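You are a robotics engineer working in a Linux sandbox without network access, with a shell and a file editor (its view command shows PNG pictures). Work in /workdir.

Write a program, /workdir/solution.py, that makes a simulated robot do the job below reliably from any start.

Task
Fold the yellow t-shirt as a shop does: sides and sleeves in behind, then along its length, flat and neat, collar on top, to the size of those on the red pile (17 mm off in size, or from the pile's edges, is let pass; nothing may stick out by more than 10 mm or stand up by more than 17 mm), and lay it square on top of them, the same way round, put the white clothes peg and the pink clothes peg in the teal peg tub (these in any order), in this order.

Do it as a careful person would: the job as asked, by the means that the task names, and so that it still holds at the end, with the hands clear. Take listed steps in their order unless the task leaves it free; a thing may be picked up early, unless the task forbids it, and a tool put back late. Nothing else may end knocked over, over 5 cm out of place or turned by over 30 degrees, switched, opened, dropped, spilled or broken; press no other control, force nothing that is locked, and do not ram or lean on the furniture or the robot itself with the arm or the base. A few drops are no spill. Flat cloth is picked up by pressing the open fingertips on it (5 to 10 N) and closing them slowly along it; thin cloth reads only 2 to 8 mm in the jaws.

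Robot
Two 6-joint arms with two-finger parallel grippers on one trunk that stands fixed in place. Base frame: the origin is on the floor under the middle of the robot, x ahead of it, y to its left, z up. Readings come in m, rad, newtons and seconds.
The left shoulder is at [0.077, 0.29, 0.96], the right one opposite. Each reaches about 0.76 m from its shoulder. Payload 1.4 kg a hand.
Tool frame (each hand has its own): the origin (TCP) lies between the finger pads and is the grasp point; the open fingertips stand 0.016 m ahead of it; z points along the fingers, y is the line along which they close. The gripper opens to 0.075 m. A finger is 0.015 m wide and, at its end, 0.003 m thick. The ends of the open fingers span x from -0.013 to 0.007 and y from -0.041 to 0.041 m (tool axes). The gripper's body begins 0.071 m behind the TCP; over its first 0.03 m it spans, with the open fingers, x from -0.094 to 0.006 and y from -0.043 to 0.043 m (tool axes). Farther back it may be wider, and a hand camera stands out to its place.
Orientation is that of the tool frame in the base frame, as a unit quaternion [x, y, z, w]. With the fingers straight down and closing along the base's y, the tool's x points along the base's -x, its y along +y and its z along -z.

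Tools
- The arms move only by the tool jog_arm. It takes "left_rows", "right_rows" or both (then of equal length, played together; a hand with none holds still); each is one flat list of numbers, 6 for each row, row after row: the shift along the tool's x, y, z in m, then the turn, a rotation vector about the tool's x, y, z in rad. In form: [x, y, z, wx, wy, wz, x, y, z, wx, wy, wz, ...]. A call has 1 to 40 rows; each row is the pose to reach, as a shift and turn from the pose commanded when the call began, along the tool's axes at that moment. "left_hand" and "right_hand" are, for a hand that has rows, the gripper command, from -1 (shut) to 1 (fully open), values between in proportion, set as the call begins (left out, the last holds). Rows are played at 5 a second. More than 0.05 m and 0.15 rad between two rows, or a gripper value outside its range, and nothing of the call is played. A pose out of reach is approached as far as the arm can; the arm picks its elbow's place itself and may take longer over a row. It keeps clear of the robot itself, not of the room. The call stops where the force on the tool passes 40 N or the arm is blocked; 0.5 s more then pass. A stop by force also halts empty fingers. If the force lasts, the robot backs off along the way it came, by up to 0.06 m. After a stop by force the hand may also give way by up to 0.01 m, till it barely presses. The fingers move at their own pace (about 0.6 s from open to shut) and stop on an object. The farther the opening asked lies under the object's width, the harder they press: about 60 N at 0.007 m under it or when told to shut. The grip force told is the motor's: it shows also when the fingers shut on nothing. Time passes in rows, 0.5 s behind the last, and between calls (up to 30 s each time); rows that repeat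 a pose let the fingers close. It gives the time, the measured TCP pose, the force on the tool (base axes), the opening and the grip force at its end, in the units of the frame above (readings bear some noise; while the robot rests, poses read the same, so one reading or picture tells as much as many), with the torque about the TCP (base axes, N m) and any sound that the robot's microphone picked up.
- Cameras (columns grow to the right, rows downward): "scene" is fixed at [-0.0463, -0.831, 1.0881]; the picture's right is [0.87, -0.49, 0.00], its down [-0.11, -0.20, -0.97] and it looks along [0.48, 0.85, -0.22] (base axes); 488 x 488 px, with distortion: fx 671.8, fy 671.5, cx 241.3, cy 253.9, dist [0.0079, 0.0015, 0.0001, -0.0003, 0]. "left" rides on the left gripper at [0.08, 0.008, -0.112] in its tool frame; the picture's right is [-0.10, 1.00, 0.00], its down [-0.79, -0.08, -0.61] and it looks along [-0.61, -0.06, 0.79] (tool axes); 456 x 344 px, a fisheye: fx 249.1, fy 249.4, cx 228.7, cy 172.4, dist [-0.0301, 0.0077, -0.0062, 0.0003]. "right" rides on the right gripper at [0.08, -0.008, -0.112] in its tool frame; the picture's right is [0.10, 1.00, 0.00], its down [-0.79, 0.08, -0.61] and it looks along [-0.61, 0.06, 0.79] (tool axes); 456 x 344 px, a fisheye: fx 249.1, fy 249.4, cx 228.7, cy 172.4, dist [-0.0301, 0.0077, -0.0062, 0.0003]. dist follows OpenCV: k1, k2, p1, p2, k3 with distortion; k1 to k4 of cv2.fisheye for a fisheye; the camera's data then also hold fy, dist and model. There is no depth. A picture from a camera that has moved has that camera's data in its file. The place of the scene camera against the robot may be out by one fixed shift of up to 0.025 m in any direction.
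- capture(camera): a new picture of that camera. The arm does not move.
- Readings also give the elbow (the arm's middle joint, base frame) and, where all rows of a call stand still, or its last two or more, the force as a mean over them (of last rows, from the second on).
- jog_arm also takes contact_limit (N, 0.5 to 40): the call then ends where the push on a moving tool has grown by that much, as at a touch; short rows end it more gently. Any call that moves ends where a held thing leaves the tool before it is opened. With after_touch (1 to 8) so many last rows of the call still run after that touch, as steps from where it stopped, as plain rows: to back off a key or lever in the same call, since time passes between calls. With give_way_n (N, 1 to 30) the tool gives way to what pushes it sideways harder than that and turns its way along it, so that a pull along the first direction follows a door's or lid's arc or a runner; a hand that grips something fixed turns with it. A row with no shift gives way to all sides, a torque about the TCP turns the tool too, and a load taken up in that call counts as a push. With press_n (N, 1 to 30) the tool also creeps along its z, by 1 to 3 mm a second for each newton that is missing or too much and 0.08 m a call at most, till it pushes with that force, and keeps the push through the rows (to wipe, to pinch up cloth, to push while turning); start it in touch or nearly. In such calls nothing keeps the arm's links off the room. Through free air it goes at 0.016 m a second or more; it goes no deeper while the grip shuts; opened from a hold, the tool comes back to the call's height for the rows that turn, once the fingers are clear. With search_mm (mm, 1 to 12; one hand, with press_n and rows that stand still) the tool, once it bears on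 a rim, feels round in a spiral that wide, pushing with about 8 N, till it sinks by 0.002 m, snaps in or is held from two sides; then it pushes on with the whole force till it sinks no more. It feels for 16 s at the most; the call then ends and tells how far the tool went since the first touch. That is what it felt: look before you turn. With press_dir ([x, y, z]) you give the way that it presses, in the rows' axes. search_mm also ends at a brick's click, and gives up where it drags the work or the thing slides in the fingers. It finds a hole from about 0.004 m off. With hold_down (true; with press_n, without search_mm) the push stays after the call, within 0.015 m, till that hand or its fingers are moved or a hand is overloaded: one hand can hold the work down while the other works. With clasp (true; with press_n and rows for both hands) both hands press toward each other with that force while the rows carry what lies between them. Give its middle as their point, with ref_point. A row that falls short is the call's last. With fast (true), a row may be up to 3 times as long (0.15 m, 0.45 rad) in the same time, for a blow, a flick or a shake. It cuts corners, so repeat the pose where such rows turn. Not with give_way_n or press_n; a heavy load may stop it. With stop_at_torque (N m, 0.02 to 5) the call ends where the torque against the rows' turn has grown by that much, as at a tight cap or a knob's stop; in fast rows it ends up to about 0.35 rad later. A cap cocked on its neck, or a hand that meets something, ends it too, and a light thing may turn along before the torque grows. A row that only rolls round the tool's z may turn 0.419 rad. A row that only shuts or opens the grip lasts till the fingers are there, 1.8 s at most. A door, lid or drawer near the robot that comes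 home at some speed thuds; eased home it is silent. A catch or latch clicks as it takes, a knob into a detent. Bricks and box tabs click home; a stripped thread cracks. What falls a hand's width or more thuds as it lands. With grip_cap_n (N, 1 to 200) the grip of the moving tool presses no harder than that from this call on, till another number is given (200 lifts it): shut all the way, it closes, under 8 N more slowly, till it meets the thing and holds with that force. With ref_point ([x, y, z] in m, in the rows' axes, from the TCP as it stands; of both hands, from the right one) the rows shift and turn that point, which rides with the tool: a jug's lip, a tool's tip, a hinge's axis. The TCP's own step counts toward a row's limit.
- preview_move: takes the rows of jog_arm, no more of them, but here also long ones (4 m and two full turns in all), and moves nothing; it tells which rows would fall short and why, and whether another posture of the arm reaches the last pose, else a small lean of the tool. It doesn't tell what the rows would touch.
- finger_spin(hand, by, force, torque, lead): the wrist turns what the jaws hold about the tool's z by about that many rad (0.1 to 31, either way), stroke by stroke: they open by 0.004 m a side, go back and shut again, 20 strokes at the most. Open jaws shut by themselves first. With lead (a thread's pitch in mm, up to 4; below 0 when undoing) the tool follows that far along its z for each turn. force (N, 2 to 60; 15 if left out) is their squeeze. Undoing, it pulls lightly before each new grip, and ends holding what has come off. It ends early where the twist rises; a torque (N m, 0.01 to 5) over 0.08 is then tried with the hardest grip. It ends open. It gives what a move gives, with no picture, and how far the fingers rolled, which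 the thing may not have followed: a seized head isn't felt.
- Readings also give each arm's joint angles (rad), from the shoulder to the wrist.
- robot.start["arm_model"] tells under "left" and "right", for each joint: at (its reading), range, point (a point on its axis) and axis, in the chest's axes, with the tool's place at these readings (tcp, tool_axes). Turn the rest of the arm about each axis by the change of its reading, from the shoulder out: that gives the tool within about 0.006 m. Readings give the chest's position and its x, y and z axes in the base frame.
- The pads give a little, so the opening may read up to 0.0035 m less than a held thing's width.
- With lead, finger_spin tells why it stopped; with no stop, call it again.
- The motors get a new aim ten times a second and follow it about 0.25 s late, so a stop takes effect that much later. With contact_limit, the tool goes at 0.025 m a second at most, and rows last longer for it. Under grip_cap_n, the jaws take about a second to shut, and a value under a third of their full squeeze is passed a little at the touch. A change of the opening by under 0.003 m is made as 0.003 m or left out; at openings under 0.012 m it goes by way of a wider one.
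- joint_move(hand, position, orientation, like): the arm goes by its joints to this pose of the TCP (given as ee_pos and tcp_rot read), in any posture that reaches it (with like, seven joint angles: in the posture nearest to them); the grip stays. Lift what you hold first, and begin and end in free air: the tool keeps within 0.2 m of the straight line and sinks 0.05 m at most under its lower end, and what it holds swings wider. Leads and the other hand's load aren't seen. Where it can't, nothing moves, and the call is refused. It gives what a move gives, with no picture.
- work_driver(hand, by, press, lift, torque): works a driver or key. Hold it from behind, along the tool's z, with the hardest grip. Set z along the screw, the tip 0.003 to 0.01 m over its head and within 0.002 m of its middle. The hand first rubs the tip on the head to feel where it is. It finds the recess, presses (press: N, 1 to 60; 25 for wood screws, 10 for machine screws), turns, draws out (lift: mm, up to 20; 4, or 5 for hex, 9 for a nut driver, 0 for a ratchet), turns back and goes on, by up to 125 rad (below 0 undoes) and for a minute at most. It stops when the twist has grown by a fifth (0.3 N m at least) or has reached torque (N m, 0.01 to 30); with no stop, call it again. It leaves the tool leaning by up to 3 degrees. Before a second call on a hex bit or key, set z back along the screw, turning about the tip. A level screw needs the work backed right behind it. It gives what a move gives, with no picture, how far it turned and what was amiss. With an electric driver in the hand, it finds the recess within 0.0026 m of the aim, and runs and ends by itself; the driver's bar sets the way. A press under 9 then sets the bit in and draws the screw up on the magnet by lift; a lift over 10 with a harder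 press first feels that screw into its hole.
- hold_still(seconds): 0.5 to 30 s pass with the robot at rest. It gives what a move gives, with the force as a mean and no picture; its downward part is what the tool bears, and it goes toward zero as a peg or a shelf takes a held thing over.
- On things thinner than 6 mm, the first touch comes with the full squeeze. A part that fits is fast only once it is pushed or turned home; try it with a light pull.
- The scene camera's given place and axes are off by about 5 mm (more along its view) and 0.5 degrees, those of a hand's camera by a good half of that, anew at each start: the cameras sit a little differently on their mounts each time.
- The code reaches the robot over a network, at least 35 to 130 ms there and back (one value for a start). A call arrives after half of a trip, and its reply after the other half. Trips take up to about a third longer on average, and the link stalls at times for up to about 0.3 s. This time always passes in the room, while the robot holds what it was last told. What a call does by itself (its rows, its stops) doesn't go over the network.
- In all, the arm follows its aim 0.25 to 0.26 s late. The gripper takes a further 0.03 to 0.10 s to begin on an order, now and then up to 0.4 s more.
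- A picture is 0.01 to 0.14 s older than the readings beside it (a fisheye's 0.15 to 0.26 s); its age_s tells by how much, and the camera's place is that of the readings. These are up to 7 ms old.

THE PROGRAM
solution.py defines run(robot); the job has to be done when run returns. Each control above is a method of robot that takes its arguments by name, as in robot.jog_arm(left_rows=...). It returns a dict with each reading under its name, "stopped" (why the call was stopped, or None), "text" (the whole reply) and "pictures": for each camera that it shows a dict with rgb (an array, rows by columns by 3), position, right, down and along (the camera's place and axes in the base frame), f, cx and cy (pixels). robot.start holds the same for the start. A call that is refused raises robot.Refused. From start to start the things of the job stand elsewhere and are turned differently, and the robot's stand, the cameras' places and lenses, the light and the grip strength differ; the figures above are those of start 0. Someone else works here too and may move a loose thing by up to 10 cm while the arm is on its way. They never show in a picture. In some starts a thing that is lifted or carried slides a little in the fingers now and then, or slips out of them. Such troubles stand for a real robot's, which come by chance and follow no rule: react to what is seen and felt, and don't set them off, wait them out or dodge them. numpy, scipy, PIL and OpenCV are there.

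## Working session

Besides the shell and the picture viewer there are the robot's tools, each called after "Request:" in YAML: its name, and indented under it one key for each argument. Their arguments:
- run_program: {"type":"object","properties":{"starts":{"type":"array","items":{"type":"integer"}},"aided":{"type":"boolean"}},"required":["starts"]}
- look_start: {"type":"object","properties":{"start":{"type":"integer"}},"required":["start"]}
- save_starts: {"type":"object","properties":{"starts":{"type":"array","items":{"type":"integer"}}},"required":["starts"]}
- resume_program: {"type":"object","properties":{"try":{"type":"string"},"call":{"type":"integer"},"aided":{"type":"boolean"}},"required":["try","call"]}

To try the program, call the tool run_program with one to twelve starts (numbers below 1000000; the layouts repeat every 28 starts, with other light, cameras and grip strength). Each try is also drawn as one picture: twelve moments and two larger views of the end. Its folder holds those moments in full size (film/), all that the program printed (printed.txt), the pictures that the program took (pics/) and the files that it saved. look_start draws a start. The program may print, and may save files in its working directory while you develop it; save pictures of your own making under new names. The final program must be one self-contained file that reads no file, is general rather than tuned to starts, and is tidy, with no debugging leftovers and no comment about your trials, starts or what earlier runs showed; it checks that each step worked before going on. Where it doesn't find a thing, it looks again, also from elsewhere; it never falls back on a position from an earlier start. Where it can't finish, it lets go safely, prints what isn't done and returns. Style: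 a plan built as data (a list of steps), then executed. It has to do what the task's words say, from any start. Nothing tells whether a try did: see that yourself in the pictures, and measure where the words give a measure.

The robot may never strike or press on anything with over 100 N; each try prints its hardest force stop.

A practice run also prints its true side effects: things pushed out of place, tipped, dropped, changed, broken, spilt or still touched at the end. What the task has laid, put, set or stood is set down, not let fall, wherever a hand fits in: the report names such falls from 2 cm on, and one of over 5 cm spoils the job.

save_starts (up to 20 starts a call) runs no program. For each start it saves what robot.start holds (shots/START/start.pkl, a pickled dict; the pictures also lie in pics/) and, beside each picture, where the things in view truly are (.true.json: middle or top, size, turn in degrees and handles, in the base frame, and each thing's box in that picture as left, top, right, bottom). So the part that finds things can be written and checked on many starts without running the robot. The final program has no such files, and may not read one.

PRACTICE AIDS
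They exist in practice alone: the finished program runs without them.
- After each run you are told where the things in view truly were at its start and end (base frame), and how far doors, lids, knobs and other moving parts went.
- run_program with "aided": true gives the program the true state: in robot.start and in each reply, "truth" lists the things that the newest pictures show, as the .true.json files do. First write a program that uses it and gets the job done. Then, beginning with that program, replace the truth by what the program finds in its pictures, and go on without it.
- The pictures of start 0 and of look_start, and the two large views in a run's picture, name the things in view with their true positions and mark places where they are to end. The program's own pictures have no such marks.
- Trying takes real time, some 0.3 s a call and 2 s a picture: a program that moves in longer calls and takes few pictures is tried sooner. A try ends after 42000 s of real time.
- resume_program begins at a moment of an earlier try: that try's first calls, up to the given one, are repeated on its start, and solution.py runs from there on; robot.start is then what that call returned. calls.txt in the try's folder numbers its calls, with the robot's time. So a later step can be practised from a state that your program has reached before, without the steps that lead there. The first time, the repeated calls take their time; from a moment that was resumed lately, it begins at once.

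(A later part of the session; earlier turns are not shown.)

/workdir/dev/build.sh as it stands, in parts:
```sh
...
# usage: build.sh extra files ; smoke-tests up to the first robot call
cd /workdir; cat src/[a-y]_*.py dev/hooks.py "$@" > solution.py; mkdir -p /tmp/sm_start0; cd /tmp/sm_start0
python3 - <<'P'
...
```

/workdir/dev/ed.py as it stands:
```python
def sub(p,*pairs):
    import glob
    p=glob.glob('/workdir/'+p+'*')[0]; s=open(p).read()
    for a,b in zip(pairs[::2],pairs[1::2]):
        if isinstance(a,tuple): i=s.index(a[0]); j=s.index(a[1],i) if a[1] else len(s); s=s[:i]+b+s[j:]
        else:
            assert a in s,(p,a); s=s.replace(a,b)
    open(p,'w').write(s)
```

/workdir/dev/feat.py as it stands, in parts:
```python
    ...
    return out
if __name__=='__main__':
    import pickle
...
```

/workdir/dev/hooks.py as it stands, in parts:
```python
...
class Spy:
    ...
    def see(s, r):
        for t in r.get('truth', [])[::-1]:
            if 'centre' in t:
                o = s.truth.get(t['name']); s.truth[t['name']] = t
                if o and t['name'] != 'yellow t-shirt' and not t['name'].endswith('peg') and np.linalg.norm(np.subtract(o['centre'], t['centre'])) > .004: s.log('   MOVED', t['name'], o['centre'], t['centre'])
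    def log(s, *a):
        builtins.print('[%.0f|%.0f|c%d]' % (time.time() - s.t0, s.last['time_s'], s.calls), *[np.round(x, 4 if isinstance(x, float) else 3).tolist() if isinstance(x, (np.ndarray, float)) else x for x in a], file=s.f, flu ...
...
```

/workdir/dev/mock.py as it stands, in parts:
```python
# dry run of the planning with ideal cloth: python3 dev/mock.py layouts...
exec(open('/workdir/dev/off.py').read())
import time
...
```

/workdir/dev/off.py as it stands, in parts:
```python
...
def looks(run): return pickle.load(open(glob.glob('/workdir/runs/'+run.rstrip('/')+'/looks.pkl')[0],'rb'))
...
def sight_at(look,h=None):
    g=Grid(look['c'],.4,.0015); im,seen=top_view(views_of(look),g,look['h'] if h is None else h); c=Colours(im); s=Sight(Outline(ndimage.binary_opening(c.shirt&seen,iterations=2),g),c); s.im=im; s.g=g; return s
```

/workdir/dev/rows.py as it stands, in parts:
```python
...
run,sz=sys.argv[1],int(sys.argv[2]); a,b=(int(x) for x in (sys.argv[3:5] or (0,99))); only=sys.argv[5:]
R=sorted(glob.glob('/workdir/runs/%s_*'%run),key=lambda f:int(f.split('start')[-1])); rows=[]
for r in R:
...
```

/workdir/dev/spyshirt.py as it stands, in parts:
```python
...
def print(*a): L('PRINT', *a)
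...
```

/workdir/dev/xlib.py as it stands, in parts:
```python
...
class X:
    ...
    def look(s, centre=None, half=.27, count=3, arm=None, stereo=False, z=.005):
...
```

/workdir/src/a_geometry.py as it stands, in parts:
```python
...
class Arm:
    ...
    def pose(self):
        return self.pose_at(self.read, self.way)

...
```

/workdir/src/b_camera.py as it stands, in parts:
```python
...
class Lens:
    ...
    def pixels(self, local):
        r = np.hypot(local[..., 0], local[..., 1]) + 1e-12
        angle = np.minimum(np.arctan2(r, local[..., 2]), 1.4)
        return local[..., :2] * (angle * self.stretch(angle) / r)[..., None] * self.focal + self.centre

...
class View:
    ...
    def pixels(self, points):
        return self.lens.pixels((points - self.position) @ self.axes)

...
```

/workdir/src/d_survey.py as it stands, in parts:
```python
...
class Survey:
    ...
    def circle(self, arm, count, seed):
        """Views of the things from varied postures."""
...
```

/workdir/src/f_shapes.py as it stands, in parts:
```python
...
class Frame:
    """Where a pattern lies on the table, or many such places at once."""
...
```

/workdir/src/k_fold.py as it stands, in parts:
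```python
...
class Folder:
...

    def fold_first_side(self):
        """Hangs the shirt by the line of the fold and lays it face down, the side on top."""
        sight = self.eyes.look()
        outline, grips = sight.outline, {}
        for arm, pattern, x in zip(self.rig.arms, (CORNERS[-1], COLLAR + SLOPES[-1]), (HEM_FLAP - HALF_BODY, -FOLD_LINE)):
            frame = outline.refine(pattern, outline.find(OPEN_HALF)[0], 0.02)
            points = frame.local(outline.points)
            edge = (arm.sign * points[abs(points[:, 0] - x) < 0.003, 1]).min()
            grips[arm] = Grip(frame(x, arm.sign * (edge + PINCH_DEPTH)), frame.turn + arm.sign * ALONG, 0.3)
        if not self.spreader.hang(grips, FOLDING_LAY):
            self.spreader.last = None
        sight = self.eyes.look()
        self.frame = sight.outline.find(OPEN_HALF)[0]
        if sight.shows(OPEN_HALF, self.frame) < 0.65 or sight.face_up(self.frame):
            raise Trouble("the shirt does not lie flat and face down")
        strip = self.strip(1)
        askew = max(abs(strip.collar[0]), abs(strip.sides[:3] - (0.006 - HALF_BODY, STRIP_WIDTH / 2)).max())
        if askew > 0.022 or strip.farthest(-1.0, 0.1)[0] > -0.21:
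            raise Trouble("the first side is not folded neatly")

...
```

View /workdir/pics/tmp.png

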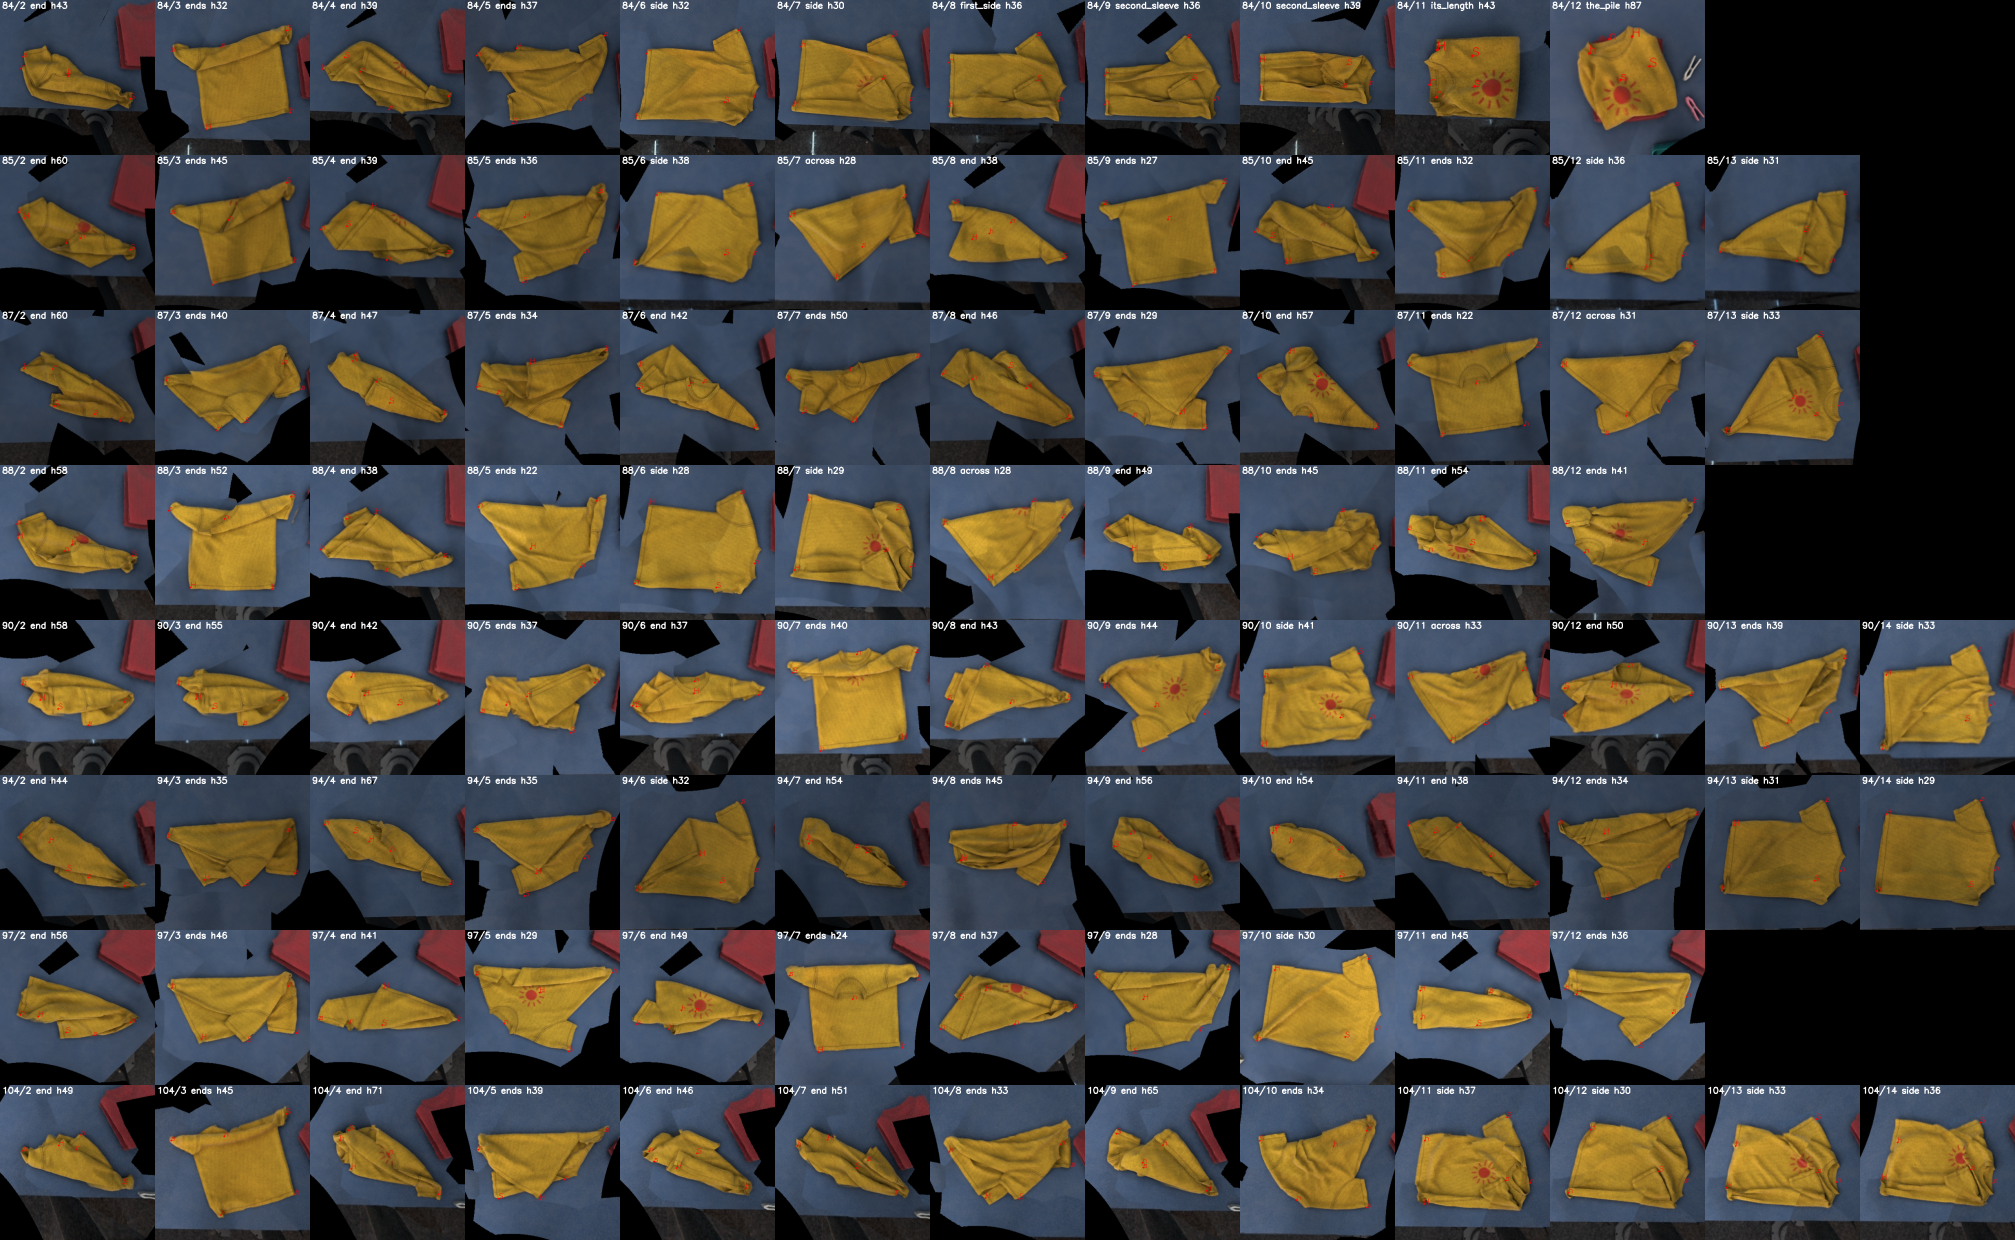

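```bash
cd /workdir && cat > dev/at.sh <<'E'
# at.sh run start/look ... : log lines after that look
cd /workdir; R=$1; shift; for a in "$@"; do echo "== $a $(awk "/\] look ${a#*/} /{f=1;next} /\] look /{f=0} f" runs/${R}_start${a%/*}/log.txt | grep -vE 'open from|follow|  lay' | sed 's/^[^]]*\] *//; s/0\././g; s/, /,/g; s/course //' | cut -c1-${W:-62} | awk '{k=$1; if(k==p && k ~ /^[lr]+$/){next} p=k; printf "%s | ",$0}')"; done
E
bash dev/at.sh 045 84/3 85/3 88/3 97/7 104/3 85/6 88/7 90/10 97/10 94/13
```

```text
== 84/3 pose [.389,.144] 4.89  [.0,.5,.54,.66] | try across [.713,.014] [.384,.289] | try end [.656,.396] | l 53 64 .2  | MOVED brass oil cup [.42,.725,.758] [.42,.797,.758] | MOVED brass oil cup [.42,.797,.758] [.42,.725,.758] | MOVED brass oil cup [.42,.725,.758] [.42,.797,.758] | MOVED brass oil cup [.42,.797,.758] [.42,.725,.758] | MOVED brass oil cup [.42,.725,.758] [.42,.797,.758] | MOVED brass oil cup [.42,.797,.758] [.42,.725,.758] | MOVED brass oil cup [.42,.725,.758] [.42,.797,.758] | MOVED brass oil cup [.42,.797,.758] [.42,.725,.758] | pinch True [2.9] [[-3.0,5.0,-3.0]] | MOVED folded red t-shirt [.592,-.113,.771] [.592,-.105,.75] | MOVED folded red t-shirt [.592,-.105,.75] [.592,-.113,.771] | MOVED folded red t-shirt [.592,-.113,.771] [.592,-.105,.75] | MOVED folded red t-shirt [.592,-.105,.75] [.592,-.113,.771] | MOVED folded red t-shirt [.592,-.113,.771] [.592,-.105,.75] | MOVED folded red t-shirt [.592,-.105,.75] [.592,-.113,.771] | MOVED folded red t-shirt [.592,-.113,.771] [.592,-.105,.75] | MOVED folded red t-shirt [.592,-.105,.75] [.592,-.113,.771] | MOVED folded red t-shirt [.592,-.113,.771] [.592,-.105,.75] | MOVED folded red t-shirt [.592,-.105,.75] [.592,-.113,.771] | MOVED folded red t-shirt [.592,-.113,.771] [.592,-.105,.75] | MOVED folded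 red t-shirt [.592,-.105,.75] [.592,-.113,.771] | 
== 85/3 pose [.363,.186] 4.95  [.0,.46,.47,.65] | try across [.675,.073] [.353,.324] | try end [.59,.469] | l 52 51 .2  | MOVED brass oil cup [.37,.775,.758] [.37,.847,.758] | MOVED brass oil cup [.37,.847,.758] [.37,.775,.758] | MOVED brass oil cup [.37,.775,.758] [.37,.847,.758] | MOVED brass oil cup [.37,.847,.758] [.37,.775,.758] | MOVED brass oil cup [.37,.775,.758] [.37,.847,.758] | MOVED brass oil cup [.37,.847,.758] [.37,.775,.758] | MOVED brass oil cup [.37,.775,.758] [.37,.847,.758] | MOVED brass oil cup [.37,.847,.758] [.37,.775,.758] | pinch True [2.9] [[6.0,3.0,1.0]] | MOVED folded red t-shirt [.611,-.091,.771] [.609,-.088,.75] | MOVED folded red t-shirt [.609,-.088,.75] [.611,-.091,.771] | MOVED folded red t-shirt [.611,-.091,.771] [.609,-.088,.75] | MOVED folded red t-shirt [.609,-.088,.75] [.611,-.091,.771] | MOVED folded red t-shirt [.611,-.091,.771] [.609,-.088,.75] | MOVED folded red t-shirt [.609,-.088,.75] [.611,-.091,.771] | MOVED folded red t-shirt [.611,-.091,.771] [.609,-.088,.75] | MOVED folded red t-shirt [.609,-.088,.75] [.611,-.091,.771] | MOVED folded red t-shirt [.611,-.091,.771] [.609,-.088,.75] | MOVED folded red t-shirt [.609,-.088,.75] [.611,-.091,.771] | MOVED folded red t-shirt [.611,-.091,.771] [.609,-.088,.75] | MOVED folded red t-shirt [.609,-.088,.75] [.611,-.091,.771] | 
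== 88/3 pose [.333,.234] 4.71  [.0,.55,.49,.66] | try across [.658,.029] [.358,.37] | rl 44 393 5.8 r:elbow@11=6 r:lean@11=5 r:gap2@11=4 | try end [.63,.435] | l 53 55 .2  | pinch True [2.8] [[8.0,4.0,9.0]] | MOVED folded red t-shirt [.607,-.126,.771] [.606,-.123,.75] | MOVED folded red t-shirt [.606,-.123,.75] [.607,-.126,.771] | MOVED folded red t-shirt [.607,-.126,.771] [.606,-.123,.75] | MOVED folded red t-shirt [.606,-.123,.75] [.607,-.126,.771] | MOVED folded red t-shirt [.607,-.126,.771] [.606,-.123,.75] | MOVED folded red t-shirt [.606,-.123,.75] [.607,-.126,.771] | MOVED folded red t-shirt [.607,-.126,.771] [.606,-.123,.75] | MOVED folded red t-shirt [.606,-.123,.75] [.607,-.126,.771] | MOVED folded red t-shirt [.607,-.126,.771] [.606,-.123,.75] | MOVED folded red t-shirt [.606,-.123,.75] [.607,-.126,.771] | MOVED folded red t-shirt [.607,-.126,.771] [.606,-.123,.75] | MOVED folded red t-shirt [.606,-.123,.75] [.607,-.126,.771] | 
== 97/7 pose [.319,.227] 4.78  [.0,.46,.55,.69] | try across [.603,.037] [.333,.356] | try end [.601,.46] | l 53 52 .2  | pinch True [2.9] [[5.0,5.0,-.0]] | MOVED folded red t-shirt [.725,-.016,.771] [.718,-.01,.75] | MOVED folded red t-shirt [.718,-.01,.75] [.725,-.016,.771] | MOVED folded red t-shirt [.725,-.016,.771] [.718,-.01,.75] | MOVED folded red t-shirt [.718,-.01,.75] [.725,-.016,.771] | MOVED folded red t-shirt [.725,-.016,.771] [.718,-.01,.75] | MOVED folded red t-shirt [.718,-.01,.75] [.725,-.016,.771] | MOVED folded red t-shirt [.725,-.016,.771] [.718,-.01,.75] | MOVED folded red t-shirt [.718,-.01,.75] [.725,-.016,.771] | MOVED folded red t-shirt [.725,-.016,.771] [.718,-.01,.75] | MOVED folded red t-shirt [.718,-.01,.75] [.725,-.016,.771] | MOVED folded red t-shirt [.725,-.016,.771] [.718,-.01,.75] | MOVED folded red t-shirt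 [.718,-.01,.75] [.725,-.016,.771] | MOVED folded red t-shirt [.725,-.016,.771] [.718,-.01,.75] | MOVED folded red t-shirt [.718,-.01,.75] [.725,-.016,.771] | MOVED folded red t-shirt [.725,-.016,.771] [.718,-.01,.75] | MOVED folded red t-shirt [.718,-.01,.75] [.725,-.016,.771] | 
== 104/3 pose [.353,.165] 4.98  [.0,.45,.48,.66] | try across [.689,.057] [.34,.282] | try end [.601,.445] | l 52 51 .1  | pinch True [2.9] [[-2.0,6.0,1.0]] | MOVED folded red t-shirt [.58,-.114,.771] [.576,-.116,.75] | MOVED folded red t-shirt [.576,-.116,.75] [.58,-.114,.771] | MOVED folded red t-shirt [.58,-.114,.771] [.576,-.116,.75] | MOVED folded red t-shirt [.576,-.116,.75] [.58,-.114,.771] | MOVED folded red t-shirt [.58,-.114,.771] [.576,-.116,.75] | MOVED folded red t-shirt [.576,-.116,.75] [.58,-.114,.771] | MOVED folded red t-shirt [.58,-.114,.771] [.576,-.116,.75] | MOVED folded red t-shirt [.576,-.116,.75] [.58,-.114,.771] | MOVED folded red t-shirt [.58,-.114,.771] [.576,-.116,.75] | MOVED folded red t-shirt [.576,-.116,.75] [.58,-.114,.771] | MOVED folded red t-shirt [.58,-.114,.771] [.576,-.116,.75] | MOVED folded red t-shirt [.576,-.116,.75] [.58,-.114,.771] | MOVED folded red t-shirt [.58,-.114,.771] [.576,-.116,.75] | MOVED folded red t-shirt [.576,-.116,.75] [.58,-.114,.771] | MOVED folded red t-shirt [.58,-.114,.771] [.576,-.116,.75] | MOVED folded red t-shirt [.576,-.116,.75] [.58,-.114,.771] | 
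== 85/6 pose [.525,.473] 2.96  [.03,.0,.7,.38] | try across [.38,.144] [.645,.425] | rl 45 114 .3  | MOVED brass oil cup [.37,.775,.758] [.37,.847,.758] | MOVED brass oil cup [.37,.847,.758] [.37,.775,.758] | MOVED folded red t-shirt [.611,-.091,.771] [.609,-.088,.75] | MOVED folded red t-shirt [.609,-.088,.75] [.611,-.091,.771] | MOVED folded red t-shirt [.611,-.091,.771] [.609,-.088,.75] | MOVED folded red t-shirt [.609,-.088,.75] [.611,-.091,.771] | MOVED folded red t-shirt [.611,-.091,.771] [.609,-.088,.75] | MOVED folded red t-shirt [.609,-.088,.75] [.611,-.091,.771] | MOVED folded red t-shirt [.611,-.091,.771] [.609,-.088,.75] | pinch True [2.6,2.9] [[-7.0,-5.0,2.0],[5.0,-2.0,1.0]] | MOVED brass oil cup [.37,.775,.758] [.37,.847,.758] | MOVED brass oil cup [.37,.847,.758] [.37,.775,.758] | MOVED folded red t-shirt [.609,-.088,.75] [.611,-.091,.771] | MOVED folded red t-shirt [.611,-.091,.771] [.609,-.088,.75] | MOVED brass oil cup [.37,.775,.758] [.37,.847,.758] | MOVED brass oil cup [.37,.847,.758] [.37,.775,.758] | MOVED folded red t-shirt [.609,-.088,.75] [.611,-.091,.771] | MOVED brass oil cup [.37,.775,.758] [.37,.847,.758] | MOVED brass oil cup [.37,.847,.758] [.37,.775,.758] | MOVED folded red t-shirt [.611,-.091,.771] [.609,-.088,.75] | MOVED folded red t-shirt [.609,-.088,.75] [.611,-.091,.771] | MOVED brass oil cup [.37,.775,.758] [.37,.847,.758] | MOVED brass oil cup [.37,.847,.758] [.37,.775,.758] | MOVED folded red t-shirt [.611,-.091,.771] [.609,-.088,.75] | MOVED folded red t-shirt [.609,-.088,.75] [.611,-.091,.771] | MOVED folded red t-shirt [.611,-.091,.771] [.609,-.088,.75] | MOVED folded red t-shirt [.609,-.088,.75] [.611,-.091,.771] | MOVED folded red t-shirt [.611,-.091,.771] [.609,-.088,.75] | MOVED folded red t-shirt [.609,-.088,.75] [.611,-.091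,.771] | MOVED folded red t-shirt [.611,-.091,.771] [.609,-.088,.75] | MOVED folded red t-shirt [.609,-.088,.75] [.611,-.091,.771] | 
== 88/7 pose [.531,.438] 2.93 up [.65,.17,.52,.69] | try across [.362,.081] [.667,.39] | rl 45 97 .3  | MOVED folded red t-shirt [.607,-.126,.771] [.606,-.123,.75] | MOVED folded red t-shirt [.606,-.123,.75] [.607,-.126,.771] | MOVED folded red t-shirt [.607,-.126,.771] [.606,-.123,.75] | MOVED folded red t-shirt [.606,-.123,.75] [.607,-.126,.771] | MOVED folded red t-shirt [.607,-.126,.771] [.606,-.123,.75] | MOVED folded red t-shirt [.606,-.123,.75] [.607,-.126,.771] | MOVED folded red t-shirt [.607,-.126,.771] [.606,-.123,.75] | pinch True [3.4,2.2] [[-2.0,3.0,6.0],[9.0,2.0,6.0]] | MOVED brass oil cup [.37,.775,.758] [.37,.847,.758] | MOVED brass oil cup [.37,.847,.758] [.37,.775,.758] | MOVED folded red t-shirt [.606,-.123,.75] [.607,-.126,.771] | MOVED folded red t-shirt [.607,-.126,.771] [.606,-.123,.75] | MOVED brass oil cup [.37,.775,.758] [.37,.847,.758] | MOVED brass oil cup [.37,.847,.758] [.37,.775,.758] | MOVED folded red t-shirt [.606,-.123,.75] [.607,-.126,.771] | MOVED brass oil cup [.37,.775,.758] [.37,.847,.758] | MOVED brass oil cup [.37,.847,.758] [.37,.775,.758] | MOVED folded red t-shirt [.607,-.126,.771] [.606,-.123,.75] | MOVED folded red t-shirt [.606,-.123,.75] [.607,-.126,.771] | MOVED brass oil cup [.37,.775,.758] [.37,.847,.758] | MOVED brass oil cup [.37,.847,.758] [.37,.775,.758] | MOVED folded red t-shirt [.607,-.126,.771] [.606,-.123,.75] | MOVED folded red t-shirt [.606,-.123,.75] [.607,-.126,.771] | MOVED folded red t-shirt [.607,-.126,.771] [.606,-.123,.75] | MOVED folded red t-shirt [.606,-.123,.75] [.607,-.126,.771] | MOVED folded red t-shirt [.607,-.126,.771] [.606,-.123,.75] | MOVED folded red t-shirt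 [.606,-.123,.75] [.607,-.126,.771] | MOVED folded red t-shirt [.607,-.126,.771] [.606,-.123,.75] | MOVED folded red t-shirt [.606,-.123,.75] [.607,-.126,.771] | 
== 90/10 pose [.531,.258] 3.08 up [.0,.07,.54,.41] | try across [.47,-.113] [.645,.233] | rl 44 79 .2  | MOVED folded red t-shirt [.695,-.279,.771] [.693,-.278,.75] | MOVED folded red t-shirt [.693,-.278,.75] [.695,-.279,.771] | MOVED folded red t-shirt [.695,-.279,.771] [.693,-.278,.75] | MOVED folded red t-shirt [.693,-.278,.75] [.695,-.279,.771] | MOVED folded red t-shirt [.695,-.279,.771] [.693,-.278,.75] | MOVED folded red t-shirt [.693,-.278,.75] [.695,-.279,.771] | MOVED folded red t-shirt [.695,-.279,.771] [.693,-.278,.75] | pinch True [2.4,2.7] [[-3.0,-9.0,1.0],[-1.0,1.0,-2.0]] | MOVED folded red t-shirt [.693,-.278,.75] [.695,-.279,.771] | MOVED folded red t-shirt [.695,-.279,.771] [.693,-.278,.75] | MOVED folded red t-shirt [.693,-.278,.75] [.695,-.279,.771] | MOVED folded red t-shirt [.695,-.279,.771] [.693,-.278,.75] | MOVED folded red t-shirt [.693,-.278,.75] [.695,-.279,.771] | MOVED folded red t-shirt [.695,-.279,.771] [.693,-.278,.75] | MOVED folded red t-shirt [.693,-.278,.75] [.695,-.279,.771] | MOVED folded red t-shirt [.695,-.279,.771] [.693,-.278,.75] | MOVED folded red t-shirt [.693,-.278,.75] [.695,-.279,.771] | MOVED folded red t-shirt [.695,-.279,.771] [.693,-.278,.75] | MOVED folded red t-shirt [.693,-.278,.75] [.695,-.279,.771] | MOVED folded red t-shirt [.695,-.279,.771] [.693,-.278,.75] | MOVED folded red t-shirt [.693,-.278,.75] [.695,-.279,.771] | 
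== 97/10 pose [.502,.517] 2.84  [.94,.46,.48,.51] | try end [.424,.12] | l 57 54 .1  | MOVED folded red t-shirt [.725,-.016,.771] [.718,-.01,.75] | MOVED folded red t-shirt [.718,-.01,.75] [.725,-.016,.771] | MOVED folded red t-shirt [.725,-.016,.771] [.718,-.01,.75] | MOVED folded red t-shirt [.718,-.01,.75] [.725,-.016,.771] | MOVED folded red t-shirt [.725,-.016,.771] [.718,-.01,.75] | MOVED folded red t-shirt [.718,-.01,.75] [.725,-.016,.771] | MOVED folded red t-shirt [.725,-.016,.771] [.718,-.01,.75] | pinch True [2.2] [[3.0,-6.0,2.0]] | MOVED folded red t-shirt [.718,-.01,.75] [.725,-.016,.771] | MOVED folded red t-shirt [.725,-.016,.771] [.718,-.01,.75] | MOVED folded red t-shirt [.718,-.01,.75] [.725,-.016,.771] | MOVED folded red t-shirt [.725,-.016,.771] [.718,-.01,.75] | MOVED folded red t-shirt [.718,-.01,.75] [.725,-.016,.771] | MOVED folded red t-shirt [.725,-.016,.771] [.718,-.01,.75] | MOVED folded red t-shirt [.718,-.01,.75] [.725,-.016,.771] | MOVED folded red t-shirt [.725,-.016,.771] [.718,-.01,.75] | MOVED folded red t-shirt [.718,-.01,.75] [.725,-.016,.771] | MOVED folded red t-shirt [.725,-.016,.771] [.718,-.01,.75] | MOVED folded red t-shirt [.718,-.01,.75] [.725,-.016,.771] | MOVED folded red t-shirt [.725,-.016,.771] [.718,-.01,.75] | MOVED folded red t-shirt [.718,-.01,.75] [.725,-.016,.771] | MOVED folded red t-shirt [.725,-.016,.771] [.718,-.01,.75] | MOVED folded red t-shirt [.718,-.01,.75] [.725,-.016,.771] | MOVED folded red t-shirt [.725,-.016,.771] [.718,-.01,.75] | MOVED folded red t-shirt [.718,-.01,.75] [.725,-.016,.771] | MOVED folded red t-shirt [.725,-.016,.771] [.718,-.01,.75] | MOVED folded red t-shirt [.718,-.01,.75] [.725,-.016,.771] | 
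== 94/13 pose [.508,.375] 2.96  [.9,.42,.38,.59] | try side [.326,.03] [.367,.374] | rl 49 133 .1  | MOVED brass oil cup [.32,.675,.758] [.32,.819,.758] | MOVED folded red t-shirt [.52,-.238,.771] [.519,-.229,.75] | MOVED brass oil cup [.32,.819,.758] [.32,.675,.758] | MOVED brass oil cup [.32,.675,.758] [.32,.819,.758] | MOVED folded red t-shirt [.519,-.229,.75] [.52,-.238,.771] | MOVED folded red t-shirt [.52,-.238,.771] [.519,-.229,.75] | MOVED brass oil cup [.32,.819,.758] [.32,.675,.758] | MOVED folded red t-shirt [.519,-.229,.75] [.52,-.238,.771] | MOVED folded red t-shirt [.52,-.238,.771] [.519,-.229,.75] | MOVED folded red t-shirt [.519,-.229,.75] [.52,-.238,.771] | MOVED folded red t-shirt [.52,-.238,.771] [.519,-.229,.75] | pinch True [2.4,2.9] [[-.0,-3.0,-1.0],[-1.0,5.0,1.0]] | MOVED folded red t-shirt [.519,-.229,.75] [.52,-.238,.771] | MOVED folded red t-shirt [.52,-.238,.771] [.519,-.229,.75] | MOVED brass oil cup [.32,.675,.758] [.32,.819,.758] | MOVED folded red t-shirt [.519,-.229,.75] [.52,-.238,.771] | MOVED brass oil cup [.32,.819,.758] [.32,.675,.758] | MOVED brass oil cup [.32,.675,.758] [.32,.819,.758] | MOVED folded red t-shirt [.52,-.238,.771] [.519,-.229,.75] | MOVED folded red t-shirt [.519,-.229,.75] [.52,-.238,.771] | MOVED brass oil cup [.32,.819,.758] [.32,.675,.758] | MOVED brass oil cup [.32,.675,.758] [.32,.819,.758] | MOVED brass oil cup [.32,.819,.758] [.32,.675,.758] | MOVED folded red t-shirt [.52,-.238,.771] [.519,-.229,.75] | MOVED folded red t-shirt [.519,-.229,.75] [.52,-.238,.771] | MOVED folded red t-shirt [.52,-.238,.771] [.519,-.229,.75] | MOVED folded red t-shirt [.519,-.229,.75] [.52,-.238,.771] | MOVED folded red t-shirt [.52,-.238,.771] [.519,-.229,.75] | MOVED folded red t-shirt [.519,-.229,.75] [.52,-.238,.771] | MOVED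 folded red t-shirt [.52,-.238,.771] [.519,-.229,.75] | MOVED folded red t-shirt [.519,-.229,.75] [.52,-.238,.771] | 
```

```bash
cd /workdir && sed -i '/MOVED folded red\|MOVED brass/d' runs/045_*/log.txt && python3 - <<'P'
exec(open('dev/ed.py').read())
sub('dev/hooks.py',"            if 'centre' in t:\n","            if 'centre' in t and not (t['name'].startswith('folded') and t['centre'][2] < .76) and 'brass' not in t['name']:\n","t['name'] != 'yellow t-shirt' and not t['name'].endswith('peg')","t['name'].endswith(('red t-shirt', 'tub'))")
P
cat > dev/ds.py <<'P'
# dataset of spreading looks -> /tmp/ds.pkl
exec(open('/workdir/dev/off.py').read())
import re
def dataset(runs=('044','045')):
    if os.path.exists('/tmp/ds.pkl'): return pickle.load(open('/tmp/ds.pkl','rb'))
    D=[]
    for r in sorted(sum((glob.glob('/workdir/runs/%s_*'%x) for x in runs),[])):
        try: LK=looks(os.path.basename(r))
        except Exception: continue
        t=open(r+'/log.txt').read()
        for i,k in enumerate(LK):
            if k['note'] not in('end','ends','side','across','first_side') or k['K'] is None: continue
            s=sight_at(k); m=re.findall(r'lay (\[.*?\]) (\S+)',t[:t.index('] look %d '%(i+1))])
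            s.im=cv2.imencode('.jpg',s.im.clip(0,255).astype(np.uint8))[1]; s.outline.mask=None
            D.append(dict(id='%s/%d'%(r.split('start')[-1],i+1),st=int(r.split('start')[-1]),note=k['note'],K=k['K'],s=s,pose=s.pose(),laid=Frame(eval(m[-1][0]),float(m[-1][1]))))
    pickle.dump(D,open('/tmp/ds.pkl','wb')); return D
def pic(d,marks=(),text='',sz=200):
    s=d['s']; im=cv2.imdecode(s.im,1); g=s.g
    for p in d['K'][:2]: cv2.circle(im,tuple(g.pixels(p).astype(int)),5,(255,0,0),-1)
    for a,b,col in marks: cv2.line(im,tuple(g.pixels(a).astype(int)),tuple(g.pixels(b).astype(int)),col,3); cv2.circle(im,tuple(g.pixels(a).astype(int)),7,col,-1)
    o=s.outline; im=cv2.resize(cv2.getRectSubPix(im,(380,380),tuple(g.pixels((o.points.min(0)+o.points.max(0))/2).tolist())),(sz,sz),interpolation=cv2.INTER_AREA)
    cv2.putText(im,d['id']+' '+text,(2,12),0,.42,(255,255,255),1); return im
if __name__=='__main__' and len(sys.argv)>1: print(len(dataset(sys.argv[1:])))
P
time python3 dev/ds.py 044 045
```

```text
312
real	2m14.794s
user	2m9.304s
sys	0m2.340s
```

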